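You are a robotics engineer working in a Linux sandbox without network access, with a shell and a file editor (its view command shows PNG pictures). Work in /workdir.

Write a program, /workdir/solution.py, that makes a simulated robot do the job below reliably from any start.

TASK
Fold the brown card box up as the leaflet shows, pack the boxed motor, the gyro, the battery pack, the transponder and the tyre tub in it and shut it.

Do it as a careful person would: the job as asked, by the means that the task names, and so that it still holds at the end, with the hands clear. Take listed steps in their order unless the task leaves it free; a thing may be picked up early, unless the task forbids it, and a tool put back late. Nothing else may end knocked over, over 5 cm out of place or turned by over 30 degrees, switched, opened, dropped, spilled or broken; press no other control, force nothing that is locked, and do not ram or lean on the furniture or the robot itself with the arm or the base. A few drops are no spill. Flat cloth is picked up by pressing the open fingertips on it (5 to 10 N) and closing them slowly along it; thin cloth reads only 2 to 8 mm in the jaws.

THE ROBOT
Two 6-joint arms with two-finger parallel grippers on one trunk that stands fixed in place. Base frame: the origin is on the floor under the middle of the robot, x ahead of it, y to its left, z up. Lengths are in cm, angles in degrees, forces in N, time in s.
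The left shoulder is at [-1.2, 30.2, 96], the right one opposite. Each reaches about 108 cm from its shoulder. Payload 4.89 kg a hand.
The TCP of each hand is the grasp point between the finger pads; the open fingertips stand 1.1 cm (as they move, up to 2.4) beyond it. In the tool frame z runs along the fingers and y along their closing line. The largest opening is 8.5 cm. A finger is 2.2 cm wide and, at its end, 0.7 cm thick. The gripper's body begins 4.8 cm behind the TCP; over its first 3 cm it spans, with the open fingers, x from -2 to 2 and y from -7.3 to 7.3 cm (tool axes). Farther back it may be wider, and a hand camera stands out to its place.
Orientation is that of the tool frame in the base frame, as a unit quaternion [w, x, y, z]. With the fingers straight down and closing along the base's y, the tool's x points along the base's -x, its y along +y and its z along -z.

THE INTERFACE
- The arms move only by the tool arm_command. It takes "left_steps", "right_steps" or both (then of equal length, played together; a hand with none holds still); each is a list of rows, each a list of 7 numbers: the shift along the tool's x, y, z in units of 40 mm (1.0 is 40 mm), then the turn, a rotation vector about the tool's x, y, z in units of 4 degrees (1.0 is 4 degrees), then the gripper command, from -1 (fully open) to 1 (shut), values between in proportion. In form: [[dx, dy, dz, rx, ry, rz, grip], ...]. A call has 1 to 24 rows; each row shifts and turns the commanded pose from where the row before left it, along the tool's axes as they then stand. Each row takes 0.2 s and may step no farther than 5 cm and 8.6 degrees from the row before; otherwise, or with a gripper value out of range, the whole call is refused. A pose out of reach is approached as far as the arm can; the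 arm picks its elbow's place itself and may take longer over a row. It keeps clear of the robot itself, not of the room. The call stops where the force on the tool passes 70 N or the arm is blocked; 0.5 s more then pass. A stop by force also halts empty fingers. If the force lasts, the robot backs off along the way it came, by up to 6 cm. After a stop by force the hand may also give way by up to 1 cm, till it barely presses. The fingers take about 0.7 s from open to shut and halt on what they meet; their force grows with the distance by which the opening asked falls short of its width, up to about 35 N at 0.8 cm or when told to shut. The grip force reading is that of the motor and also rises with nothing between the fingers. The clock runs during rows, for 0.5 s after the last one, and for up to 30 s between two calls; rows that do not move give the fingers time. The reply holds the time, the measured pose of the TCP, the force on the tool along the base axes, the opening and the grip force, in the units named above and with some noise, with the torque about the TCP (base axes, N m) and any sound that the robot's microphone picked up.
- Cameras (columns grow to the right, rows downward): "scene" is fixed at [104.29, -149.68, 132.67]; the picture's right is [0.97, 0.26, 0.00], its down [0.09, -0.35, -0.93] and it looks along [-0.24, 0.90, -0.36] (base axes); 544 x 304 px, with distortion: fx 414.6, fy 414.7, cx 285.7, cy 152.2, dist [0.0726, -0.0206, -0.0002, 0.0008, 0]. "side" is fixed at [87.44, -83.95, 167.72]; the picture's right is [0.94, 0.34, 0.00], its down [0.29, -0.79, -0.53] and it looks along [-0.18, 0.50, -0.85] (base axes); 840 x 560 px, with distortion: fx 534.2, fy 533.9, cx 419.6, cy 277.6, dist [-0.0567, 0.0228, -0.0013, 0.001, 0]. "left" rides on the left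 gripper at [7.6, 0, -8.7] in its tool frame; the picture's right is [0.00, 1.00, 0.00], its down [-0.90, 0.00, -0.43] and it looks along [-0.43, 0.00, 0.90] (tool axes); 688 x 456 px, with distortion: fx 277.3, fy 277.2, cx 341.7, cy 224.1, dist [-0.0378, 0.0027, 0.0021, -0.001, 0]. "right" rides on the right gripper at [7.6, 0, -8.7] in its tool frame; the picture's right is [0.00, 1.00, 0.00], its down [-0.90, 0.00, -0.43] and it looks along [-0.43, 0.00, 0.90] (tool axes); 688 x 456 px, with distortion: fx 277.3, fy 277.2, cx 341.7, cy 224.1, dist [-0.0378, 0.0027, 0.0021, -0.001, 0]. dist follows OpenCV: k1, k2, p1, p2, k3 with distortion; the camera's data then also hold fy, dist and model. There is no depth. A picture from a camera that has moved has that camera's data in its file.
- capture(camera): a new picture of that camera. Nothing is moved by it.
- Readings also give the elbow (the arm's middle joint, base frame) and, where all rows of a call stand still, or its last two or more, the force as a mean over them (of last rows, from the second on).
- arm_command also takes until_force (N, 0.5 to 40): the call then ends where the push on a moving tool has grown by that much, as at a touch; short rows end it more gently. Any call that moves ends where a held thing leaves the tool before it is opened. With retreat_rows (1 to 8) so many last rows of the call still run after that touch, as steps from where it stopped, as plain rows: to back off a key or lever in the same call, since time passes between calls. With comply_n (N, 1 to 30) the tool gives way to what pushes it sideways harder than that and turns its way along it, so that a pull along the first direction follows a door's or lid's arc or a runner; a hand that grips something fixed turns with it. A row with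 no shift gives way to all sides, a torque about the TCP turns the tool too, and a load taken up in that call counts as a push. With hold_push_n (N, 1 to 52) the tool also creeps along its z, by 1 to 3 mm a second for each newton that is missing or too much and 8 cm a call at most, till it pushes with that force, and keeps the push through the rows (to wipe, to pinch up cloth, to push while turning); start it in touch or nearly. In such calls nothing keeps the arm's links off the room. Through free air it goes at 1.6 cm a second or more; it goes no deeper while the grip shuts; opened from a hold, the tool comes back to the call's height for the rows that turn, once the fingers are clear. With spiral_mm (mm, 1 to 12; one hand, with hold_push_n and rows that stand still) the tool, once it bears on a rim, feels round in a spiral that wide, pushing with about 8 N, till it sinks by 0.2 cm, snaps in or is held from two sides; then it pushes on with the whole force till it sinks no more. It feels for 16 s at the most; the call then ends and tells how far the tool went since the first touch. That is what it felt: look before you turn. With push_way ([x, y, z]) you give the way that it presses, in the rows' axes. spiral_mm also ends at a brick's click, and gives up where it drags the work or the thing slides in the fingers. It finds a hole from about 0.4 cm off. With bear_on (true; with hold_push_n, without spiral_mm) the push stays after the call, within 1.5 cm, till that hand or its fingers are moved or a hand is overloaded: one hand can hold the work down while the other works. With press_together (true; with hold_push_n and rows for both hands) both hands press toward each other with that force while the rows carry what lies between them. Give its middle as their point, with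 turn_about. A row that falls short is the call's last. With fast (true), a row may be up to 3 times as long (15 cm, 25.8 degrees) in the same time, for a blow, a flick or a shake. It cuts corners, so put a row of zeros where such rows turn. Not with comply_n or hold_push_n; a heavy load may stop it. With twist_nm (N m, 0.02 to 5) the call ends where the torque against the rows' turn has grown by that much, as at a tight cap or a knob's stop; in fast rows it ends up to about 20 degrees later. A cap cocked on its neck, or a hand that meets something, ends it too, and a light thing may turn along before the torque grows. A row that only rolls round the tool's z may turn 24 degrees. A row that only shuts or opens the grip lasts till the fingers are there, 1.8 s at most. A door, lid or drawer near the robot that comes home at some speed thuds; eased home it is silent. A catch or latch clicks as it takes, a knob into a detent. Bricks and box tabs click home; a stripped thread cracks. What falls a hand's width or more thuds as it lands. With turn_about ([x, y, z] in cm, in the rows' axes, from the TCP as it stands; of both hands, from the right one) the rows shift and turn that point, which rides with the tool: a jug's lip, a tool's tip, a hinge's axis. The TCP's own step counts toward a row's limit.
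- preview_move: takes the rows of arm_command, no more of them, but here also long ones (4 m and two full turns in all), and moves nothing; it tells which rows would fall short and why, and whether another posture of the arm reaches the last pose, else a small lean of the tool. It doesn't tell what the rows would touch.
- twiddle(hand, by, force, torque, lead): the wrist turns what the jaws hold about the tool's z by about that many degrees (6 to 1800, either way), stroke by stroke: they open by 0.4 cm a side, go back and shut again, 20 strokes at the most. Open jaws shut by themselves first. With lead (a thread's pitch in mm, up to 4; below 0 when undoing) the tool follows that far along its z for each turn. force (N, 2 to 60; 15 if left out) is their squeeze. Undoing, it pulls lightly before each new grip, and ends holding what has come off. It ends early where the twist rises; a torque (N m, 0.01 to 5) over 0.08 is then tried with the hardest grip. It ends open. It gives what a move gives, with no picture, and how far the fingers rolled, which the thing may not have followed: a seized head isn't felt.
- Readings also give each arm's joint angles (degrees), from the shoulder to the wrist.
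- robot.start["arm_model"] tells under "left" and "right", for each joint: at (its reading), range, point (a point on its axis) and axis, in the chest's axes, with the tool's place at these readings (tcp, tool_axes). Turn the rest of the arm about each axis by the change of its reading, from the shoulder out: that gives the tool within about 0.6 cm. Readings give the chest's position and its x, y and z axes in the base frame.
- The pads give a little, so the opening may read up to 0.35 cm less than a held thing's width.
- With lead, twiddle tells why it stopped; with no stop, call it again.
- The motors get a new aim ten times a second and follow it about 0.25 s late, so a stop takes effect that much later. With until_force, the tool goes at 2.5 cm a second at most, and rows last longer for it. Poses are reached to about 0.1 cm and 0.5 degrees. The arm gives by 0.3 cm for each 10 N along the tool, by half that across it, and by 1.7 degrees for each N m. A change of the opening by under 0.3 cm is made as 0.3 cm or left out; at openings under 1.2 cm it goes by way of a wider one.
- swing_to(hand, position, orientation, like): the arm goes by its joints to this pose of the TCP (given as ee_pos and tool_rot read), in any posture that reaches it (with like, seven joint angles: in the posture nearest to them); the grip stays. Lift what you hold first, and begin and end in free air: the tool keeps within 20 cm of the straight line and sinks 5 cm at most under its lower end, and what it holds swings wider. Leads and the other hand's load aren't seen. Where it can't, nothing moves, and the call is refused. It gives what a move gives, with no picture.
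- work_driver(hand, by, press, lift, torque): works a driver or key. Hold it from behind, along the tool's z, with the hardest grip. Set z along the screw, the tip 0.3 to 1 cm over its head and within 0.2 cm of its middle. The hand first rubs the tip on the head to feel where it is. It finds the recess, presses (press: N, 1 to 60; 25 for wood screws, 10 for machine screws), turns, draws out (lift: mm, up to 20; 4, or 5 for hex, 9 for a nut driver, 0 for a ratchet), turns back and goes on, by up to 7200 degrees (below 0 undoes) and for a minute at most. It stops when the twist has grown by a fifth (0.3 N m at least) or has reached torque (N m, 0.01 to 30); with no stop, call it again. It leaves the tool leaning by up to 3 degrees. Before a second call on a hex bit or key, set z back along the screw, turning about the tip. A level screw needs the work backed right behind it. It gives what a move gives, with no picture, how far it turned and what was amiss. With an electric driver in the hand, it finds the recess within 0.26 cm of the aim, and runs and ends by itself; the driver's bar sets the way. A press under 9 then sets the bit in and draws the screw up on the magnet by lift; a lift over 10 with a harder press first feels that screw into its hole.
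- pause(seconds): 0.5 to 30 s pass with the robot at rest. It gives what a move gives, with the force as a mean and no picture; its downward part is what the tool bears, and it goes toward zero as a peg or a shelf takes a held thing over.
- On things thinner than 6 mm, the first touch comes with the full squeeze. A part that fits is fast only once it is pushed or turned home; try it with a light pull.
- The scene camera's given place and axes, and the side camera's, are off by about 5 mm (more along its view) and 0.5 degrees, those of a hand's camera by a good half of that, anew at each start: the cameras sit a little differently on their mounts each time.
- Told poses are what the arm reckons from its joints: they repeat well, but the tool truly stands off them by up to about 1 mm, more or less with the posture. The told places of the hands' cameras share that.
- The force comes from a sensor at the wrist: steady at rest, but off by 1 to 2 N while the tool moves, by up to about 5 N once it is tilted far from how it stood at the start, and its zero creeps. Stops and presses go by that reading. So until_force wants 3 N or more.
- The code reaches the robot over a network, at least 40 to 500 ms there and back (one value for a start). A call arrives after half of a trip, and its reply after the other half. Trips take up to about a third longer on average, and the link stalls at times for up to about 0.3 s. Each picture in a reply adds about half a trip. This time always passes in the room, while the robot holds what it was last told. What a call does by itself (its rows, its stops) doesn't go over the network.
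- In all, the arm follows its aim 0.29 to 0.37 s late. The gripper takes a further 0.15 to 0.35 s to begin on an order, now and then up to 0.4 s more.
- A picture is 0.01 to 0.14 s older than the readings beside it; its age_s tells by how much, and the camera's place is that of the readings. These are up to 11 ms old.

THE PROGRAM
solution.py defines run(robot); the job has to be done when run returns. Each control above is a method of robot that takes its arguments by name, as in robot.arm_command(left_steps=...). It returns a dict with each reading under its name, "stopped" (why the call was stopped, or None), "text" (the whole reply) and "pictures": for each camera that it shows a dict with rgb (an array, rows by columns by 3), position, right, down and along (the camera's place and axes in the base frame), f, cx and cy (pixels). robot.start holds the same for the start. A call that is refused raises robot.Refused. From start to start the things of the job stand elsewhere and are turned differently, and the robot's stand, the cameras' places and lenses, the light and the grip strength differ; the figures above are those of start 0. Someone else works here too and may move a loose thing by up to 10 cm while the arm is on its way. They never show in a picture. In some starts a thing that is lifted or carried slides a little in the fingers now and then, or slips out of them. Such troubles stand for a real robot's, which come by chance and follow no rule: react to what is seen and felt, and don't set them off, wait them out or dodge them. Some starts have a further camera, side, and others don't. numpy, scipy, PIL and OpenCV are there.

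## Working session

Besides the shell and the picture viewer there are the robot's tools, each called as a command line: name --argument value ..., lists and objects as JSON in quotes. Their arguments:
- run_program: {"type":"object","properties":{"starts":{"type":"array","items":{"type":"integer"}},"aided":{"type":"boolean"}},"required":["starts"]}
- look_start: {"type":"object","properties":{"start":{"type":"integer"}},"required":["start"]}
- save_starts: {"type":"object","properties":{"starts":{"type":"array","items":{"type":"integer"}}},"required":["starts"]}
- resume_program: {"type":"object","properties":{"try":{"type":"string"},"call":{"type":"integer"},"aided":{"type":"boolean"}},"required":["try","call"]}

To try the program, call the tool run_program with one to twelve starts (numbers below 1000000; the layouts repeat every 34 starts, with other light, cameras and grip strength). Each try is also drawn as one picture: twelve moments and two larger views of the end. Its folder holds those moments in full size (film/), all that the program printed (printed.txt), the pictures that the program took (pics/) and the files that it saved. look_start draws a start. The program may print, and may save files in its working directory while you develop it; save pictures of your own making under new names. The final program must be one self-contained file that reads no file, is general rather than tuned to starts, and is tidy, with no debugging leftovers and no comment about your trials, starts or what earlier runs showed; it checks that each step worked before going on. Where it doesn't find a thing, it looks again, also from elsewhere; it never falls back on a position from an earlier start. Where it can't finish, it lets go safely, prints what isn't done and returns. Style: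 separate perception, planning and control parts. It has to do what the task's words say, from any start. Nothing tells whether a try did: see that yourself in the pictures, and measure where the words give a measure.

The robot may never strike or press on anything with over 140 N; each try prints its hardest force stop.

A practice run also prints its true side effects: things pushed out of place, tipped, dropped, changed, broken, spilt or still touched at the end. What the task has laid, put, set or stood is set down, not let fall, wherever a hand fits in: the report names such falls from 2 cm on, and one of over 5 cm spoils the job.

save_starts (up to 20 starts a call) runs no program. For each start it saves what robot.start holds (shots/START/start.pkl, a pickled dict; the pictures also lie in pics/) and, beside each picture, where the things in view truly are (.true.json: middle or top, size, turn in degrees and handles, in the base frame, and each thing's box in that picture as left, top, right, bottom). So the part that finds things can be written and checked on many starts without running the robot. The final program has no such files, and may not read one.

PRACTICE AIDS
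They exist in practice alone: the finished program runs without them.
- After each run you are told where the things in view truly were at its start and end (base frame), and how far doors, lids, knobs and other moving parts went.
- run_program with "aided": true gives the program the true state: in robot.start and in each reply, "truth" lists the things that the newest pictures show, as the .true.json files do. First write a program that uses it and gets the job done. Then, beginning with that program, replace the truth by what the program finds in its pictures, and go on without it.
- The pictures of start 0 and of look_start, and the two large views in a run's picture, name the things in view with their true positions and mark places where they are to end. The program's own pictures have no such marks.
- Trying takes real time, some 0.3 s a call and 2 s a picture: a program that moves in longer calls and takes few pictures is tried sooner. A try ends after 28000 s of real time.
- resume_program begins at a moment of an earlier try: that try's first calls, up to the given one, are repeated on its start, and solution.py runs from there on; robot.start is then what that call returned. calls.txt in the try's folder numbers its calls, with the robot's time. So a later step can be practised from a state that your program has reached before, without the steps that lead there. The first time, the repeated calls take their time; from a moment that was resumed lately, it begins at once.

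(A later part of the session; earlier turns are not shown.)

```bash
cd /workdir; cat src/h_job.py
```

```text
# ======================================================================================
# The job
# ======================================================================================

TRIES = 5
FOLD_TOLERANCE = 16.0
WIDE_VIEWS = [(25, 22), (72, 22)]
CLOSE_VIEWS = [(86, 32), (14, 32), (86, 12), (14, 12), (50, 14)]


class Job:
    """Keeps what is known of the box and the parts, and takes the steps one by one."""

    def __init__(self, robot):
        self.arms = Arms(robot)
        self.first_pictures = [Picture(camera, shot) for camera, shot in robot.start["pictures"].items() if camera != "side"]
        self.hands = Hands(self.arms, find_room(self.first_pictures))
        self.mounts = {}
        self.box = None
        self.loose, self.packed = {}, {}
        self.steps = [*FOLDING, SHUTTING]

    @property
    def room(self):
        return self.hands.room

    def about(self, without=None):
        """The blocks that the box and the parts take up."""
        places = {**self.loose, **{part: self.box.place @ place for part, place in self.packed.items()}}
        return (self.box.blocks() if self.box else []) + [part.block(place) for part, place in places.items() if part != without]

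    def left_undone(self):
        titles = [step.title for step in self.steps]
        return titles[:-1] + [f"pack the {part.name}" for part in PARTS if part not in self.packed] + titles[-1:]

    def do_all(self):
        self.persist(self.settle_in)
        while self.steps[0] is not SHUTTING:
            self.persist(self.fold)
        self.persist(lambda: self.make_room(self.steps))
        for _ in range(3 * len(PARTS)):
            if self.loose:
                self.persist(self.pack_next)
        if self.loose:
            raise Trouble("the parts do not go into the box")
        self.persist(self.shut)

    def persist(self, action):
        """Does the action; after a mishap, draws back, looks the table over and tries again."""
        for attempt in range(TRIES):
            try:
                if attempt or self.box is None:
                    self.survey()
                return action()
            except Trouble as trouble:
                print(f"Mishap: {trouble}.")
                self.hands.withdraw()
        raise Trouble(f"no success in {TRIES} tries")

    # ---- looking -----------------------------------------------------------------------

    def look(self, camera):
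        return Picture(camera, self.arms.look(camera), self.mounts.get(camera, np.eye(4)))

    def view(self, target, distance, **options):
        """A list with a picture of the target from about this distance; empty if no camera gets there."""
        blocks = self.about() + [block(self.room.table, (0, 0, 0), (Room.LENGTH, Room.DEPTH, 3))]
        hand = self.hands.go_to_view(target, distance, blocks, **options)
        return [self.look(hand)] if hand else []

    def view_box(self, distance=40.0, **options):
        dots = self.box.dots()
        return self.view((dots.min(0) + dots.max(0)) / 2, distance, **options)

    def survey(self):
        """Looks the table over for the leaflet, the box and the loose parts, and looks closer while one is missing."""
        table, folds = self.room.table, self.box.folds if self.box else {}
        pictures = [picture for spot in WIDE_VIEWS for picture in self.view(carry(table, (*spot, 0)), 52, wide=table[:3, 0])]
        if self.box is None:
            self.hands.room = find_room(self.first_pictures + pictures)
        elif pictures:
            self.room.leaflet = find_leaflet(pictures, table)
        wanted, places, box = [part for part in PARTS if part not in self.packed], {}, None
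        for spot in [*CLOSE_VIEWS, None]:
            box = box or find_box(pictures, self.room, folds)
            if box and self.box is None:
                box, _ = calibrate([picture for picture in self.first_pictures if picture.camera in HANDS] + pictures,
                                   self.room, box, self.mounts)
            self.box = box or self.box
            places.update(find_parts(pictures, self.room, [part for part in wanted if part not in places]))
            self.loose.update(places)
            if box and len(places) == len(wanted):
                return
            if spot:
                pictures += self.view(carry(table, (*spot, 0)), 36)
        raise Trouble("cannot find " + ", ".join(["the box"] * (not box) + [part.name for part in wanted if part not in places]))

    def check_place(self, hand):
        if has_moved(self.look(hand), self.room, self.box):
            raise Trouble("the box is not where it was")

    def check_fold(self, step):
        """Sees where the box stands now, and that the panel rests where it should; with a second look if in doubt."""
        self.box, pictures = self.box.folded(step.result), []
        middle = (self.box.dots().mean(0) + carry(self.box.motions()[step.panel], PANELS[step.panel].dots).mean(0)) / 2
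        for distance in (35.0, 30.0):
            earlier = [self.arms.place(picture.camera) for picture in pictures]
            pictures += self.view(middle, distance, wide=self.box.place[:3, 1], unlike=earlier)
            folds = fold_state(pictures, self.room, self.box, step.panel, step.outcomes)
            box = track_box(pictures, self.room, self.box.folded(folds)) or find_box(pictures, self.room, self.box.folds)
            if box:
                self.box = self.box.at(box.place)
                folds = fold_state(pictures, self.room, self.box, step.panel, step.outcomes)
                if step.is_done(folds):
                    self.box = self.box.folded(folds)
                    return
        self.box = self.box.folded(folds)
        raise Trouble(f"the {step.panel} stands at {folds[step.panel]:.0f} degrees" if box else "the box is not in sight")

    # ---- making room -------------------------------------------------------------------

    def settle_in(self):
        """Brings the blank to where it can be folded, and has each camera see it from two sides to learn its error."""
        self.make_room(self.steps)
        pictures = []
        for hand in HANDS:
            pictures += self.view_box(38.0, hands=[hand])
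            pictures += self.view_box(27.0, hands=[hand], unlike=[self.arms.place(hand)])
        self.box, seen = calibrate(pictures, self.room, self.box, self.mounts)
        if not seen:
            raise Trouble("the box is not where it was")

    def make_room(self, steps):
        """Slides the box to where the steps can be done, or as many as possible, and takes the parts out of the way."""
        plans = (plan_place(self.room, self.box, steps[:count]) for count in sorted({len(steps), max(1, len(steps) - 1), 1})[::-1])
        goal, taken = next(filter(None, plans), (None, None))
        if goal is None:
            raise Trouble(f"no place on the table leaves room to {steps[0].title}")
        for _ in range(6):
            if max(np.divide(gap(self.box.place, goal), (1.0, 2.5))) < 1:
                break
            route = plan_route(self.room, self.box, goal)
            slide = plan_slide(self.room, self.box, route)
            if slide is None:
                raise Trouble("no hand can slide the box")
            self.clear_away(joined(taken, slide.balls), card_balls(self.box, route))
            self.slide(slide)
        self.clear_away(taken, card_balls(self.box, [self.box.place]))

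    def in_the_way(self, part, taken):
        return room_around(self.loose[part][:3, 3], taken)[0] < 0.3

    def clear_away(self, work, card):
        """Parks the parts that lie where the hands will work, or that the card would come up to."""
        for part, place in list(self.loose.items()):
            now, nearest = (room_around(place[:3, 3], (card[0][:count], card[1]))[0] for count in (1, None))
            if self.in_the_way(part, work) or nearest < min(now - 0.7, 1.0):
                transfer = self.plan_parking(part, joined(work, card))
                if transfer is None:
                    raise Trouble(f"the {part.name} cannot be taken out of the way")
                self.move_part(transfer)

    def plan_parking(self, part, taken):
        start, others = self.loose[part], [place for each, place in self.loose.items() if each != part]
        return plan_transfer(self.room, part, start, parking_places(self.room, start, taken, others), self.about(without=part))

    def slide(self, slide):
        hand, (_, *path, above) = slide.hand, slide.path
        self.hands.bring(hand, slide.path, self.about())
        self.check_place(hand)
        if is_locked(self.box):
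            self.arms.follow(hand, path[:1], step=1.5)
            self.arms.grip(hand, 0.0)
            self.arms.follow(hand, [point.opened(0.0) for point in path], step=1.0, angle=3, wait=2)
            self.arms.grip(hand, above.width)
        else:
            self.hands.bear_down(hand, path[0], SLIDE_FORCE)
            depth = (self.arms.aim[hand].place - path[0].place)[2, 3]
            self.arms.follow(hand, [point.shifted(depth * Z) for point in path], step=1.5, angle=6, wait=2)
        self.arms.follow(hand, [above], step=2.5)
        self.box = self.box.at(shifted(self.box.place, (path[-1].place - path[0].place)[:3, 3]))
        box = find_box(self.view_box(), self.room, self.box.folds)
        if box is None:
            raise Trouble("the box is not seen after it was slid")
        self.box = box

    # ---- folding -----------------------------------------------------------------------

    def take_up(self, step):
        """Holds the card down, and brings the other hand to the start of the step's path."""
        team = plan_step(self.room, self.box, step)
        if team is None or any(self.in_the_way(part, team.balls) for part in self.loose):
            self.make_room(self.steps)
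            team = plan_step(self.room, self.box, step)
        if team is None:
            raise Trouble(f"the hands have no room to {step.title}")
        holder, hold = other(team.hand), team.hold.moved(self.box.place)
        opening = placed(step.path[:2], self.box.place, team.rolled)
        self.hands.bring(holder, [hold.shifted(HOLD_APPROACH * Z), hold], self.about())
        self.check_place(holder)
        self.hands.take_hold(holder, hold)
        if not self.hands.try_travel(team.hand, opening[0], self.about()):
            raise Trouble(f"the {team.hand} arm has no free way")
        self.check_place(team.hand)
        self.arms.follow(team.hand, opening, step=2.5, wait=2)
        self.arms.settle(team.hand)
        return team

    def fold(self):
        step = self.steps[0]
        raised = self.box.folds.get(step.panel, 0)
        work = step.again if step.again and raised > 35 else step
        team, place, locked = self.take_up(work), self.box.place, not work.pinch
        try:
            if work.crease and raised < 12:
                place = self.hands.lift_edge(team.hand, work.crease, place, team.rolled, work.press)
            stroke = placed(work.stroke if work.crease else work.stroke[2:], place, team.rolled)
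            self.arms.follow(team.hand, stroke, step=work.pace, angle=3, wait=2)
            locked = locked or self.hands.pinch_home(team.hand, placed(work.pinch, place, team.rolled))
        except Trouble as trouble:
            print(f"Mishap: {trouble}.")
            self.hands.withdraw()
        self.check_fold(step)
        if not locked:
            raise Trouble("the tabs did not lock")
        self.steps.pop(0)

    # ---- packing and shutting ----------------------------------------------------------

    def move_part(self, transfer, into_box=False):
        """Takes a part from the table to the transfer's goal, or back if that turns out not to be free."""
        part, hand, hands = transfer.part, transfer.hand, self.hands
        hands.bring(hand, transfer.approach() + transfer.carriage(), self.about())
        seen = find_part(self.look(hand), self.room, part)
        start = seen and part.matched(seen[0], transfer.start)
        if not seen or max(np.divide(gap(start, transfer.start), (2.0, 20.0))) > 1:
            raise Trouble(f"the {part.name} is not where it was")
        transfer.start = self.loose[part] = start
        hands.take_part(transfer)
        *way, down = transfer.carriage()
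        hands.carry_part(hand, way)
        try:
            if into_box:
                self.check_place(hand)
            hands.set_down(hand, down)
        except Trouble:
            hands.carry_part(hand, way[:0:-1])
            hands.set_down(hand, way[0])
            raise
        self.loose[part] = transfer.goal
        seen = find_part(self.look(hand), self.room, part, transfer.goal[2, 3] - self.room.top)
        if not seen or gap(seen[0], transfer.goal)[0] > 1.8:
            raise Trouble(f"the {part.name} is not seen where it was put")
        self.loose[part] = seen[0]
        if into_box:
            self.packed[part] = np.linalg.inv(self.box.place) @ self.loose.pop(part)

    def pack_next(self):
        """Packs one more part, the round one last, or else brings one to where a hand can take it better."""
        parts = [part for part in self.loose if not part.is_round] or list(self.loose)
        parts.sort(key=lambda part: gap(self.loose[part], self.box.place)[0])
        for part in parts:
            transfer = plan_transfer(self.room, part, self.loose[part], slot_places(self.box, part), self.about(without=part))
            if transfer:
                return self.move_part(transfer, into_box=True)
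        for part in parts:
            transfer = self.plan_parking(part, card_balls(self.box, [self.box.place]))
            if transfer:
                return self.move_part(transfer)
        raise Trouble(f"no hand can take the {parts[0].name}")

    def shut(self):
        team = self.take_up(SHUTTING)
        self.arms.follow(team.hand, placed(SHUTTING.stroke[2:], self.box.place, team.rolled), step=SHUTTING.pace, angle=4, wait=2)
        self.hands.hold = None
        self.arms.move({hand: placed(path, self.box.place) for hand, path in team.together.items()}, step=0.35, angle=2, wait=8)
        self.check_fold(SHUTTING)
        self.steps.pop(0)


def run(robot):
    job = Job(robot)
    try:
        job.do_all()
        job.hands.withdraw()
        print("The box is folded, packed and shut.")
    except (Trouble, robot.Refused) as trouble:
        print(f"Stopped: {trouble}. Not done: {'; '.join(job.left_undone())}.")
```

```bash
cd /workdir; cat src/c_arm.py
```

```text
# ======================================================================================
# Model of the arms and the room
# ======================================================================================

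TABLE_HEIGHT = 74.0
OPEN = 8.5
PAD_HALF_WIDTH, FINGER_THICKNESS = 1.1, 0.7
UPPER_ARM, FOREARM, SHOULDER_SHIFT, WRIST_SHIFT, WRIST_LINK, TOOL_LENGTH = 42.5, 39.2, 13.8, 13.35, 10.0, 24.21
MIRROR = {"left": -1.0, "right": 1.0}
SHOULDER = {"left": np.array([6.0, 42.0, 96.0]), "right": np.array([6.0, -42.0, 96.0])}
JOINT_LOW = np.array([-120.0, -70.0, 16.0, -55.0, 14.0, -171.0])
JOINT_HIGH = np.array([120.0, 100.0, 143.0, 262.0, 164.0, 171.0])
FINGER_BALLS = 4
CAMERA_PLACE, CLEAR_SIGHT = np.array([7.6, 0.0, -8.7]), 11.5


def other(hand):
    return HANDS[1 - HANDS.index(hand)]


def tip_length(width):
    """How far the fingertips stand beyond the TCP at this opening."""
    return np.sqrt(5.715 ** 2 - (np.asarray(width) / 2 - 0.54) ** 2) - 3.25


@dataclass
class Waypoint:
    """A pose of the TCP with the opening of the fingers."""
    place: np.ndarray
    width: float

    def moved(self, motion):
        return Waypoint(motion @ self.place, self.width)

    def shifted(self, by):
        return Waypoint(shifted(self.place, by), self.width)

    def opened(self, width):
        return Waypoint(self.place, width)

    def drawn_back(self, by):
        return self.shifted(-by * self.place[:3, 2])

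    def rolled(self):
        """The same grip with the two fingers changed over."""
        return Waypoint(self.place @ pose(np.zeros(3), turn(Z, 180)), self.width)


def fingertip_at(point, along, closing, width, finger=0):
    """Puts the end of one pad (finger 1 or -1), or the middle between them (0), at a point."""
    rotation = frame(along, closing)
    return Waypoint(pose(point - rotation @ [0, finger * width / 2, tip_length(width)], rotation), width)


def refined_together(paths, step, angle):
    """Paths of one length, with waypoints added in step so that none lies farther than step or angle from the last."""
    results = [[path[0]] for path in paths]
    for index in range(len(paths[0]) - 1):
        legs = [path[index:index + 2] for path in paths]
        count = int(np.max([np.divide(gap(start.place, end.place), (step, angle)) for start, end in legs]) - 1e-6) + 1
        for result, (start, end) in zip(results, legs):
            result += [Waypoint(blend(start.place, end.place, share), start.width + share * (end.width - start.width))
                       for share in np.arange(1, count) / count] + [end]
    return results


def refined(path, step, angle):
    return refined_together([path], step, angle)[0]


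def arm_plane(hand, swivel):
    """The way that the arm points, and the way from it to the robot's middle."""
    angle = MIRROR[hand] * swivel
    zero = np.zeros_like(angle)
    return (np.stack([cos(angle), sin(angle), zero], -1),
            MIRROR[hand] * np.stack([-sin(angle), cos(angle), zero], -1))


def arm_chain(hand, joints):
    """Points and directions along the arm, and the TCP's poses, for rows of six joint angles."""
    out, inward = arm_plane(hand, joints[:, 0])

    def pointing(angle):
        return out * sin(angle)[:, None] + Z * cos(angle)[:, None]

    pitch = joints[:, 1] + joints[:, 2] - joints[:, 3] + 90
    link = pointing(pitch)
    elbow = SHOULDER[hand] + UPPER_ARM * pointing(joints[:, 1])
    wrist = elbow + FOREARM * pointing(joints[:, 1] + joints[:, 2])
    along = pointing(pitch + 90) * sin(joints[:, 4:5]) + inward * cos(joints[:, 4:5])
    roll = MIRROR[hand] * joints[:, 5:6]
    x_axis = -link * cos(roll) - np.cross(along, link) * sin(roll)
    places = np.tile(np.eye(4), (len(joints), 1, 1))
    places[:, :3, :3] = np.stack([x_axis, np.cross(along, x_axis), along], -1)
    places[:, :3, 3] = wrist + WRIST_SHIFT * inward + WRIST_LINK * link + TOOL_LENGTH * along
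    return elbow, wrist, inward, link, places


def joints_for(hand, places, slack=0.0):
    """Joint angles for poses of the TCP; rows of NaN where the arm cannot work in comfort."""
    places = np.asarray(places)
    along = places[:, :3, 2]
    centre = places[:, :3, 3] - TOOL_LENGTH * along - SHOULDER[hand]
    with np.errstate(invalid="ignore"):
        aside = np.arcsin(WRIST_SHIFT / np.hypot(centre[:, 0], centre[:, 1]))
        swivel = np.degrees(MIRROR[hand] * np.arctan2(centre[:, 1], centre[:, 0]) - aside)
        out, inward = arm_plane(hand, swivel)
        pitch = np.degrees(np.arctan2((along * out).sum(1), along[:, 2])) - 90
        link = out * sin(pitch)[:, None] + Z * cos(pitch)[:, None]
        wrist = centre - WRIST_LINK * link
        ahead, above = (wrist * out).sum(1), wrist[:, 2]
        elbow = np.degrees(np.arccos((ahead ** 2 + above ** 2 - UPPER_ARM ** 2 - FOREARM ** 2)
                                     / (2 * UPPER_ARM * FOREARM)))
        lift = np.degrees(np.arctan2(ahead, above)
                          - np.arctan2(FOREARM * sin(elbow), UPPER_ARM + FOREARM * cos(elbow)))
        x_axis = places[:, :3, 0]
        roll = np.arctan2(-(x_axis * np.cross(along, link)).sum(1), -(x_axis * link).sum(1))
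        joints = np.stack([swivel, lift, elbow, (lift + elbow - pitch + 166.5) % 360 - 76.5,
                           np.degrees(np.arccos((along * inward).sum(1))),
                           MIRROR[hand] * np.degrees(roll)], -1)
        fine = ((joints > JOINT_LOW - slack) & (joints < JOINT_HIGH + slack)).all(1) & (ahead > 20 - slack / 4)
    joints[~fine] = np.nan
    return joints


def gripper_balls(widths):
    """Balls in the tool frame that cover the gripper and its camera; the fingers come first."""
    half, tip = widths / 2, tip_length(widths)
    knuckle, crank = (half + 1.7, tip - 5.2), (5.6 + 0.24 * half, -6.4 - 0.56 * half)
    paired = [(half + 0.5, tip - 1.0, 1.15), (half + 0.9, tip - 3.0, 1.4), (*knuckle, 1.7), (*crank, 1.3),
              ((knuckle[0] + crank[0]) / 2, (knuckle[1] + crank[1]) / 2, 1.5), (2.0, -7.2, 2.4)]
    balls = [(0, side * y, z, radius) for y, z, radius in paired for side in (1, -1)]
    balls += [(0, 0, z, 4.1) for z in (-11.5, -15.0, -19.5, -24.2, -28.0)]
    balls += [(-4.4, 0, -10.3, 2.6), (5.2, 0, -11.3, 1.4), (8.3, 0, -10.0, 2.3)]
    centres = np.stack([np.stack(np.broadcast_arrays(widths, *ball[:3])[1:], -1) for ball in balls], 1)
    return centres, np.array([ball[3] for ball in balls])


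def arm_balls(hand, joints, widths):
    """Centres (postures x balls x 3) and radii of balls that cover the whole arm."""
    elbow, wrist, inward, link, places = arm_chain(hand, joints)
    local, radii = gripper_balls(np.broadcast_to(np.asarray(widths, float), len(joints)))
    gripper = np.einsum("nij,nkj->nki", places[:, :3, :3], local) + places[:, None, :3, 3]
    shoulder = np.broadcast_to(SHOULDER[hand], elbow.shape)
    links = [(wrist + WRIST_SHIFT * inward + at * link, 4.2) for at in (-2.5, 2.0, 6.0)]
    links += [(wrist + at * inward, 4.3) for at in (-2.5, 3.0, 8.0)]
    links += [(wrist + share * (elbow - wrist), 4.6) for share in np.arange(0.14, 0.9, 0.14)]
    links += [(elbow + at * inward, 6.4) for at in (0.0, 6.0, 12.5, 18.7)]
    links += [(elbow + share * (shoulder - elbow) + SHOULDER_SHIFT * inward, 6.2) for share in (0.2, 0.4, 0.6, 0.8, 1.0)]
    links += [(shoulder, 8.0), (shoulder - 10 * Z, 8.0)]
    return (np.concatenate([gripper, np.stack([centre for centre, _ in links], 1)], 1),
            np.concatenate([radii, [radius for _, radius in links]]))


def block(place, low, high):
    """A cuboid given by two corners in the axes of place: its middle's pose and its half sizes."""
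    low, high = np.asarray(low, float), np.asarray(high, float)
    return place @ pose((low + high) / 2), np.abs(high - low) / 2


def block_clearance(balls, blocks):
    """For each posture, the least distance between its balls and the blocks."""
    centres, radii = balls
    least = np.full(len(centres), np.inf)
    for place, half in blocks:
        outside = np.maximum(np.abs((centres - place[:3, 3]) @ place[:3, :3]) - half, 0)
        least = np.minimum(least, (np.sqrt((outside ** 2).sum(-1)) - radii).min(1))
    return least


def ball_clearance(balls, others):
    """For each posture, the least distance between its balls and all postures of the others."""
    centres, radii = balls
    far, far_radii = others[0].reshape(-1, 3), np.tile(others[1], len(others[0]))
    least = []
    for part in np.array_split(centres, 1 + centres.size * len(far) // 6_000_000):
        squares = (part ** 2).sum(-1)[..., None] + (far ** 2).sum(-1) - 2 * part @ far.T
        least.append(((np.sqrt(np.maximum(squares, 0)) - far_radii).min(2) - radii).min(1))
    return np.concatenate(least)


@dataclass
class Room:
    """The table's frame has its origin at a front corner, x along the front edge and y toward the wall."""
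    table: np.ndarray
    leaflet: np.ndarray

    LENGTH, DEPTH, WALL = 100.0, 50.0, 50.2
    LEAFLET_SIZE, LEAFLET_LEAN = (42.0, 30.4), 18.0

    @property
    def top(self):
        return self.table[2, 3]

    def inside(self, points):
        """How far points lie inside the rim of the table top."""
        x, y, _ = np.moveaxis(carry(np.linalg.inv(self.table), points), -1, 0)
        return np.minimum(np.minimum(x, self.LENGTH - x), np.minimum(y, self.DEPTH - y))

    def fixtures(self):
        width, height = self.LEAFLET_SIZE
        sheet = self.leaflet @ pose(np.zeros(3), turn(X, -self.LEAFLET_LEAN))
        return [block(self.table, (-150, self.WALL, -100), (250, self.WALL + 50, 200)),
                block(sheet, (-width / 2, 0, 0), (width / 2, 15, height))]

    def slab(self):
        return block(self.table, (0, 0, -4), (self.LENGTH, self.DEPTH, 0))

    def clearance(self, balls):
        """The least distance of each posture from the wall, the leaflet, the table and the chest."""
        centres, radii = balls
        above_table = 3 * ((centres[:, FINGER_BALLS:, 2] - radii[FINGER_BALLS:]).min(1) - self.top)
        chest = [block(np.eye(4), (-11, -57, 60), (20, 57, 79.8))]
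        return np.minimum.reduce([above_table, block_clearance(balls, self.fixtures()),
                                  block_clearance((centres[:, :-2], radii[:-2]), chest)])
```

```bash
cd /workdir; cat src/f_planning.py src/f_planning_places.py
```

```text
# ======================================================================================
# Planning: which hand does what, and how it gets there
# ======================================================================================

ENOUGH_ROOM = 2.5
LEAST_ROOM = 0.6
HOLD_APPROACH = 9.0
ARM_GAP = 1.0


@dataclass
class Sweep:
    """A path of one arm with the space that it takes."""
    hand: str
    path: list
    balls: tuple
    room: float


def sweep_of(room, hand, path, step=2.5, angle=12.0):
    """The sweep of a path, or None if the arm cannot follow it."""
    fine = refined(path, step, angle)
    joints = joints_for(hand, [point.place for point in fine])
    if np.isnan(joints).any() or (len(fine) > 1 and np.abs(np.diff(joints, axis=0)).max() > 60):
        return None
    balls = arm_balls(hand, joints, [point.width for point in fine])
    return Sweep(hand, path, balls, room.clearance(balls).min())


def balls_at(hand, points):
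    return arm_balls(hand, joints_for(hand, [point.place for point in points], slack=8.0),
                     [point.width for point in points])


def joined(*groups):
    """Several groups of balls as one posture."""
    return (np.concatenate([centres.reshape(-1, 3) for centres, _ in groups])[None],
            np.concatenate([np.tile(radii, len(centres)) for centres, radii in groups]))


def thinned(balls, spacing=2.0):
    """The postures that differ from the last kept one by more than spacing."""
    centres, radii = balls
    kept = [centres[0]]
    for posture in centres[1:]:
        if all(np.abs(posture - earlier).max() > spacing for earlier in kept):
            kept.append(posture)
    return np.array(kept), radii + spacing / 4


@cache
def holds_on(panel):
    """Shut fingers standing on spots of the panel and leaning every way, with their spots and what each costs."""
    holds, spots = [], HOLD_SPOTS[panel]
    leans = [(0, way) for way in (0, 45)] + list(itertools.product((18, 32, 45), range(0, 360, 30)))
    for spot, (lean, way), roll in itertools.product(spots, leans, (0, 90, 180, 270)):
        along = -Z * cos(lean) - heading(way) * sin(lean)
        corner = (FINGER_THICKNESS if roll % 180 else PAD_HALF_WIDTH) * sin(lean)
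        point = fingertip_at(np.array([*spot, CARD + corner]), along, turn(along, roll) @ heading(way + 90), 0.0)
        holds.append((point.place, (*spot, 0), lean / (56 if roll % 180 else 90) + 0.04 * np.hypot(*(spot - np.mean(spots, 0)))))
    return [np.array(column) for column in zip(*holds)]


def hold_room(room, hand, places, blocks, work):
    """The clearance of each holding pose, on the card and above it, from all that is about."""
    least = np.full(len(places), -np.inf)
    raised = places.copy()
    raised[:, 2, 3] += HOLD_APPROACH
    low, high = joints_for(hand, places), joints_for(hand, raised)
    fine = np.flatnonzero(np.abs(low - high).max(1) < 40)
    if len(fine):
        balls = arm_balls(hand, low[fine], 0.0)
        least[fine] = np.minimum.reduce([room.clearance(balls), room.clearance(arm_balls(hand, high[fine], 0.0)),
                                         block_clearance(balls, blocks) + 1.0])
        fine = fine[least[fine] > LEAST_ROOM]
    if len(fine):
        least[fine] = np.minimum(least[fine], ball_clearance(arm_balls(hand, low[fine], 0.0), thinned(work.balls)))
    return least


def placed(path, place, rolled=False):
    return [(point.rolled() if rolled else point).moved(place) for point in path]


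@dataclass
class Teamwork:
    """The hand that works a step, which way round it does, and where the other holds; all in the box's frame.

    together holds the paths, by hand, on which both go on afterwards, if any; balls are the space that they take.
    """
    hand: str
    rolled: bool
    hold: Waypoint
    balls: tuple
    together: dict = None


def plan_fold(room, box, step):
    """Shares a fold out between the hands, or None."""
    works = [(sweep_of(room, hand, placed(step.path, box.place, rolled)), rolled) for hand in HANDS for rolled in (False, True)]
    works = sorted((pair for pair in works if pair[0] and pair[0].room > LEAST_ROOM), key=lambda pair: -pair[0].room)
    blocks = [block for folds in step.passes for block in box.folded(folds).blocks(without=(step.held,))]
    places, spots, costs = holds_on(step.held)
    best = (-np.inf, None)
    on_table = room.inside(carry(box.place, spots)) > 2.5
    for work, rolled in works:
        least = hold_room(room, other(work.hand), box.place @ places, blocks, work)
        scores = np.where(on_table & (least > LEAST_ROOM), 2 * np.minimum(least, min(work.room, ENOUGH_ROOM)) - costs, -np.inf)
        if scores.max() > best[0]:
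            hold = Waypoint(places[scores.argmax()], 0.0)
            taken = joined(work.balls, balls_at(other(work.hand), [hold.moved(box.place)]))
            best = (scores.max(), Teamwork(work.hand, rolled, hold, taken))
    return best[1]


def plan_shutting(room, box):
    """Shares the shutting out between the hands, or None."""
    best = (LEAST_ROOM, None)
    for lean in (25, 15, 35):
        lid_path, flap_path = tuck_strokes(lean)
        hold = flap_path[0]
        lid_path, flap_path = refined_together([[SHUTTING.path[0], *SHUTTING.path, *lid_path],
                                                [hold.shifted(HOLD_APPROACH * Z), *[hold] * len(SHUTTING.path), *flap_path]], 3, 12)
        for hand, rolled, turned in itertools.product(HANDS, (False, True), (False, True)):
            first = sweep_of(room, hand, placed(lid_path, box.place, rolled), 9, 30)
            second = first and sweep_of(room, other(hand), placed(flap_path, box.place, turned), 9, 30)
            if second:
                apart = min(ball_clearance((one[None], first.balls[1]), (two[None], second.balls[1]))[0]
                            for one, two in zip(first.balls[0], second.balls[0]))
                score = min(first.room, second.room, apart, ENOUGH_ROOM) - abs(lean - 25) / 30
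                if score > best[0]:
                    paths = [placed(path, np.eye(4), way) for path, way in zip(tuck_strokes(lean), (rolled, turned))]
                    best = (score, Teamwork(hand, rolled, paths[1][0], joined(first.balls, second.balls),
                                            dict(zip((hand, other(hand)), paths))))
    return best[1]


def plan_step(room, box, step):
    return plan_shutting(room, box) if step is SHUTTING else plan_fold(room, box, step)


def plan_travel(room, hand, start, goal, blocks, other_balls=None):
    """A path through free air from one waypoint to another, or None."""
    ends = joints_for(hand, [start.place, goal.place], slack=8.0)
    if np.isnan(ends).any():
        return None
    widths, blocks = (start.width, goal.width), [*blocks, room.slab()]

    def free_room(joints):
        least = np.inf
        for width in set(widths):
            balls = arm_balls(hand, joints, width)
            least = np.minimum(least, np.minimum(room.clearance(balls), block_clearance(balls, blocks)))
            if other_balls:
                least = np.minimum(least, ball_clearance(balls, other_balls) - ARM_GAP)
        return least

    def leg(first, last):
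        return np.linspace(first, last, 2 + int((np.abs(last - first) * (1, 1, 1, 0.5, 0.5, 0.3)).max() / 1.5))

    at_ends = free_room(ends) - 0.15

    def is_free(joints):
        away = np.abs(joints[:, None] - ends).max(2)
        return (free_room(joints) >= np.minimum(ENOUGH_ROOM, (at_ends + 0.04 * away).min(1))).all()

    def routes():
        yield []
        for rise in (6, 12, 20, 30):
            tops = joints_for(hand, [shifted(point.place, rise * Z) for point in (start, goal)])
            yield from ([tops[0]], [tops[1]], list(tops))
        random = np.random.default_rng(0)
        for spread in np.repeat((12, 25, 40), 60):
            detours = ends + (0, -spread / 2, 0, 0, 0, 0) + random.normal(size=(2, 6)) * spread * (1, 0.7, 0.7, 1, 0.7, 1)
            detours = np.clip(detours, JOINT_LOW + 3, JOINT_HIGH - 8)
            yield from ([detours.mean(0)], list(detours))

    for between in routes():
        stops = [ends[0], *between, ends[1]]
        if np.isnan(stops).any() or (between and free_room(np.array(between)).min() < ENOUGH_ROOM):
            continue
        joints = np.concatenate([leg(first, last) for first, last in zip(stops, stops[1:])])
        places = arm_chain(hand, joints)[-1]
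        if not np.isnan(joints_for(hand, places, slack=8.0)).any() and is_free(joints):
            path = [start]
            for place in places[:-1]:
                length, turned = gap(path[-1].place, place)
                if length > 2.4 or turned > 4.5:
                    path.append(Waypoint(place, goal.width))
            return path[1:] + [goal]
    return None


def rest_places(room, hand, start, work):
    """Poses for a hand that is not needed, clear of the other's work, the best first."""
    joints = np.array([(swivel, lift, elbow, lift + elbow, 90, 0) for swivel in range(-70, 60, 10) for lift, elbow in (
        (-25, 120), (-15, 105), (0, 90), (-25, 105), (-35, 125), (-30, 95), (-15, 80), (-40, 110))], float)
    balls, places = arm_balls(hand, joints, OPEN), arm_chain(hand, joints)[-1]
    least = np.minimum(3 * room.clearance(balls), ball_clearance(balls, thinned(work, 4.0)) - ARM_GAP)
    order = np.argsort(np.linalg.norm(places[:, :3, 3] - start.place[:3, 3], axis=1) / 8 - np.minimum(least, 15))
    return [Waypoint(places[index], start.width) for index in order if least[index] > ENOUGH_ROOM][:6]


def view_places(room, hand, start, target, distance, blocks, wide=None, unlike=()):
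    """Poses from which the hand's camera sees the target past its fingers, with their costs, the best first.

    wide is the direction that the long side of the picture should have, if any; unlike holds poses to keep away from.
    """
    leans = [(0, 0), *itertools.product((15, 30, 45, 58), range(0, 360, 30))]
    places, costs = [], []
    for (lean, way), roll in itertools.product(leans, range(0, 360, 30)):
        sight = -Z * cos(lean) - heading(way) * sin(lean)
        rotation = frame(sight, heading(roll)) @ turn(Y, CLEAR_SIGHT)
        places.append(pose(target - distance * sight - rotation @ CAMERA_PLACE, rotation))
        costs.append(lean / 20 + (0 if wide is None else 4 * (1 - np.dot(wide, rotation[:, 1]) ** 2)))
    joints = joints_for(hand, places, slack=-4.0)
    fine = np.flatnonzero(np.isfinite(joints[:, 0]))
    if not len(fine):
        return []
    balls = arm_balls(hand, joints[fine], OPEN)
    fine = fine[np.minimum(room.clearance(balls), block_clearance(balls, blocks)) > 2 * ENOUGH_ROOM]
    views = [(costs[index] + gap(start.place, places[index])[1] / 150
              + sum(max(0.0, 100 - gap(place, places[index])[1]) / 25
                    + 15 * max(0.0, place[:3, 2] @ places[index][:3, 2] - cos(45)) for place in unlike),
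              Waypoint(places[index], start.width)) for index in fine]
    return sorted(views, key=lambda view: view[0])


def sight_balls(view, target):
    """Balls that cover what a camera at this pose needs free to see the target."""
    eye = carry(view.place, CAMERA_PLACE)
    return np.linspace(eye, target, 6)[None], np.linspace(4, 14, 6)
# ======================================================================================
# Planning: where the box and the parts go
# ======================================================================================

PART_REACH = 3.0
SLOTS = [(-1.3, 3.4), (4.0, 3.4), (-1.3, -2.4), (4.0, -2.4)]
ROUND_SLOT = (-5.8, 0.3)


def clear_of_fixtures(room, box, places):
    """For each place, how far the card would keep from the leaflet and the wall."""
    rim = box.at(np.eye(4)).rim()[::2]
    return block_clearance((rim @ np.swapaxes(places[:, :3, :3], 1, 2) + places[:, None, :3, 3], 0.0), room.fixtures())


def lies_safely(room, places):
    """For each place, whether the box's floor and lid would lie well on the table."""
    return np.min([room.inside(places[:, :3] @ (0, y, 0, 1)) for y in (-WALL_Y, LID_Y, (LID_Y + FLAP_Y) / 2)], 0) > 4.0


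def ease_of(room, places, path):
    """For each place of the box, how much room and joint travel the better hand has left along the path."""
    keys = path[::max(1, len(path) // 9)] + path[-1:]
    best = np.full(len(places), -np.inf)
    for hand, rolled in itertools.product(HANDS, (False, True)):
        poses = places[:, None] @ np.array([point.place for point in placed(keys, np.eye(4), rolled)])
        joints = joints_for(hand, poses.reshape(-1, 4, 4)).reshape(len(places), len(keys), 6)
        fine = np.flatnonzero(np.isfinite(joints).all((1, 2)) & (np.ptp(joints[..., 5], axis=1) < 200) & (best < 5))
        if len(fine):
            balls = arm_balls(hand, joints[fine].reshape(-1, 6), np.tile([point.width for point in keys], len(fine)))
            travel = np.minimum(joints[fine] - JOINT_LOW, JOINT_HIGH - joints[fine]).min((1, 2))
            best[fine] = np.maximum(best[fine], np.minimum(room.clearance(balls).reshape(len(fine), -1).min(1), travel / 4))
    return best


def plan_steps(room, box, steps, hitches):
    """The space that the hands take for all the steps, or None if one of them cannot be done here.

    hitches counts how often each step could not be done at other places; the likeliest to fail are tried first.
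    """
    boxes = dict(zip(steps, itertools.accumulate(steps, lambda before, step: before.folded(step.result), initial=box)))
    taken = []
    for step in sorted(steps, key=lambda step: -hitches[step]):
        team = plan_step(room, boxes[step], step)
        if team is None:
            hitches[step] += 1
            return None
        taken.append(team.balls)
    return joined(*taken)


def plan_place(room, box, steps):
    """A place for the box with room for the steps, not far from where it is, and the space that they take; or None."""
    facing = bearing(box.place[:3, 0]) - bearing(room.table[:3, 0])
    grid = np.array(list(itertools.product(np.arange(14.0, 84, 2), np.arange(6.0, 28, 1.5), facing + np.arange(-65, 66, 5))))
    places = np.array([box.place, *(moved_on_table(room.table, change) for change in grid)])
    costs = np.r_[-1.0, (np.linalg.norm(places[1:, :3, 3] - box.place[:3, 3], axis=1) + np.abs(grid[:, 2] - facing) / 2) / 25]
    places, costs = (column[lies_safely(room, places)] for column in (places, costs))
    ease = np.minimum(clear_of_fixtures(room, box, places), 5.0)
    for path in [step.path for step in steps[::-1]] + (list(tuck_strokes(25)) if SHUTTING in steps else []):
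        places, costs, ease = (column[ease > LEAST_ROOM + 0.4] for column in (places, costs, ease))
        ease = np.minimum(ease, ease_of(room, places, path))
    tried, hitches = [], Counter()
    for place in (places[index] for index in np.argsort(costs - ease) if ease[index] > LEAST_ROOM + 0.4):
        if len(tried) < 50 and all(max(np.divide(gap(place, earlier), (3, 7))) > 1 for earlier in tried):
            tried.append(place)
            taken = plan_steps(room, box.at(place), steps, hitches)
            if taken:
                return place, taken
    return None


def is_locked(box):
    return box.folds.get("inner", 0) > 45


def finger_turn(start, end):
    """Card that is slid by pressing on it lags behind the fingers, so they turn farther than it should."""
    return np.clip(2.2 * turn_between(start, end)[2], -50, 50)


def plan_route(room, box, goal):
    """Places along which the box slides to the goal, drawn away from the leaflet on the way if need be.

    Card that is slid by pressing on it turns only while it moves, so it goes to and fro if the way is short.
    """
    along, back = room.table[:3, :2].T
    missing = abs(finger_turn(box.place, goal)) / 1.5 - gap(box.place, goal)[0]
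    strokes = 0 if is_locked(box) else int(max(0.0, missing) / 10 + 0.8)
    shares = np.linspace(0, 1, 4 * max(strokes, 2) + 1)
    sway = np.copysign(3.0, (goal - box.place)[:3, 3] @ along) * sin(360 * strokes * shares)
    routes = [np.array([shifted(blend(box.place, goal, share), aside * along - detour * sin(180 * share ** 0.6) * back)
                        for share, aside in zip(shares, sway)]) for detour in (0, 3, 6)]
    return max(routes, key=lambda route: min(clear_of_fixtures(room, box, route[1:]).min(), 1.0)
               - 9 * (not lies_safely(room, route[1:]).all()))


def slide_paths(box, route):
    """Paths of a hand that takes the box along the route: by its front wall, or else by pressing on its floor."""
    if is_locked(box):
        grip = FRONT_CREASE.pad((0.15, 2.8), 0, 1.0).opened(3.0)
        return [[(grip.rolled() if rolled else grip).moved(place) for place in route] for rolled in (False, True)]
    angles = np.linspace(-0.5, 0.5, len(route)) * finger_turn(route[0], route[-1])
    return [[fingertip_at(place[:3, 3] + CARD * Z, -Z, turn(Z, start + angle) @ box.place[:3, 0], OPEN)
             for place, angle in zip(route, angles)] for start in range(0, 360, 180 if box.folds else 45)]


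def plan_slide(room, box, route):
    """The sweep of the hand that slides the box, from above its start to above its end, or None."""
    sweeps = [sweep_of(room, hand, [path[0].shifted(HOLD_APPROACH * Z), *path, path[-1].shifted(HOLD_APPROACH * Z)])
              for path in slide_paths(box, route) for hand in HANDS]
    return max((sweep for sweep in sweeps if sweep and sweep.room > LEAST_ROOM), key=lambda sweep: sweep.room, default=None)


def card_balls(box, places):
    """Balls that cover the card at these places."""
    dots = box.at(np.eye(4)).dots()
    return np.array([carry(place, dots) for place in places]), np.full(len(dots), 1.5)


def room_around(points, taken):
    """How far a part at each of the points would keep from the space taken."""
    points, (centres, radii) = np.reshape(points, (-1, 1, 3)) + Z, joined(taken)
    low = centres[0, :, 2] - radii < points[..., 2].max() + 8
    return ball_clearance((points, np.array([PART_REACH])), (centres[:, low], radii[low]))


def parking_places(room, start, taken, others):
    """Free places on the table, with their costs, where a hand can take a part from straight above."""
    spots = carry(room.table, list(itertools.product(np.arange(5.0, 96, 2), np.arange(5.0, 46, 2), [0])))
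    free = np.minimum(room_around(spots, taken), block_clearance((spots[:, None], PART_REACH), room.fixtures()))
    for place in others:
        free = np.minimum(free, np.linalg.norm(spots - place[:3, 3], axis=1) - 2 * PART_REACH)
    upright = np.array([pose(spot) for spot in spots])
    ease = np.min([ease_of(room, upright, [fingertip_at(up * Z, -Z, closing, 5.0) for up in (0.5, 9)]) for closing in (X, Y)], 0)
    costs = np.linalg.norm(spots - start[:3, 3], axis=1) / 25 - np.minimum(free, 5.0) - 0.3 * np.minimum(ease, 3.0)
    picked = []
    for index in np.argsort(costs):
        if free[index] > 1.5 and ease[index] > LEAST_ROOM and len(picked) < 8 and all(
                np.linalg.norm(spots[index] - spots[earlier]) > 4 for earlier in picked):
            picked.append(index)
    return [(costs[index] + abs(angle) / 200, pose(spots[index], turn(Z, angle) @ start[:3, :3]))
            for index in picked for angle in range(-135, 181, 45)]


def slot_places(box, part):
    """The places in the box for a part, with their costs."""
    if part.is_round:
        return [(0.0, box.place @ pose((*ROUND_SLOT, CARD), turn(Z, angle))) for angle in range(0, 360, 30)]
    return [(0.0, box.place @ pose((*slot, CARD), turn(Z, angle))) for slot in SLOTS for angle in (90, 270)]


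def grasps_on(part):
    """The ways to hold a part, in its frame, with their costs."""
    grasps = []
    for angle, lean in itertools.product(range(0, 360, 30 if part.is_round else 90), (0, 15, -15, 30, -30, 44, -44, 56, -56)):
        ahead, width = heading(angle + 90), part.size[1 if angle % 180 else 0]
        tip = (0.75 + 0.8 * abs(sin(lean))) * Z + 0.8 * sin(lean) * ahead
        grasps.append((abs(lean) / 30 + (width > part.size[1]), fingertip_at(tip, ahead * sin(lean) - Z * cos(lean), heading(angle), width)))
    return grasps


@dataclass
class Transfer:
    """A hand's grasp on a part, in the part's frame, and how it takes the part from start to goal."""
    part: Part
    hand: str
    grasp: Waypoint
    spare: float
    start: np.ndarray
    goal: np.ndarray
    height: float = 0.0

    def approach(self):
        around = self.grasp.moved(self.start).opened(self.grasp.width + self.spare)
        return [around.drawn_back(4.0).shifted(5 * Z), around.drawn_back(1.0).shifted(2.5 * Z), around]

    def carriage(self):
        ends = [self.grasp.moved(place) for place in (self.start, self.goal)]
        return [ends[0], *(end.shifted(self.height * Z) for end in ends), ends[1]]

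    def retreat(self):
        loose = self.grasp.moved(self.goal).opened(self.grasp.width + 0.9)
        return [loose, loose.shifted(HOLD_APPROACH * Z)]


def plan_transfer(room, part, start, goals, blocks):
    """The cheapest way to take the part from start to one of the goals, which come with costs; or None."""
    def is_clear(hand, path, loaded=None):
        sweep = sweep_of(room, hand, path, 2.0)
        if not sweep or sweep.room < LEAST_ROOM or block_clearance(sweep.balls, blocks).min() < -0.3:
            return False
        if loaded is None:
            return True
        corners = carry(np.linalg.inv(loaded.place), part.corners)
        high = np.array([carry(point.place, corners) for point in refined(path[1:3], 1.0, 12)])
        return block_clearance((high, 0.0), blocks + room.fixtures()).min() > 1.8

    takes = []
    for hand, (cost, grasp) in itertools.product(HANDS, grasps_on(part)):
        for spare in (2.6, 1.4):
            if is_clear(hand, Transfer(part, hand, grasp, spare, start, None).approach()):
                takes.append((cost - spare / 2, hand, grasp, spare))
                break
    footprint = np.concatenate([part.corners, part.corners / 2]) + 0.8 * Z
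    goals = [(cost, goal) for cost, goal in goals if block_clearance((carry(goal, footprint)[None], 0.0), blocks)[0] > 0.1]
    choices = [(cost + more + gap(start, goal)[1] / 300, Transfer(part, hand, grasp, spare, start, goal))
               for cost, hand, grasp, spare in takes for more, goal in goals]
    for _, transfer in sorted(choices, key=lambda choice: choice[0])[:1500]:
        if is_clear(transfer.hand, transfer.retreat()):
            for height in (5.0, 8.5, 13.0, 18.0, 23.0):
                transfer.height = height
                if is_clear(transfer.hand, transfer.carriage(), transfer.grasp):
                    return transfer
    return None
```

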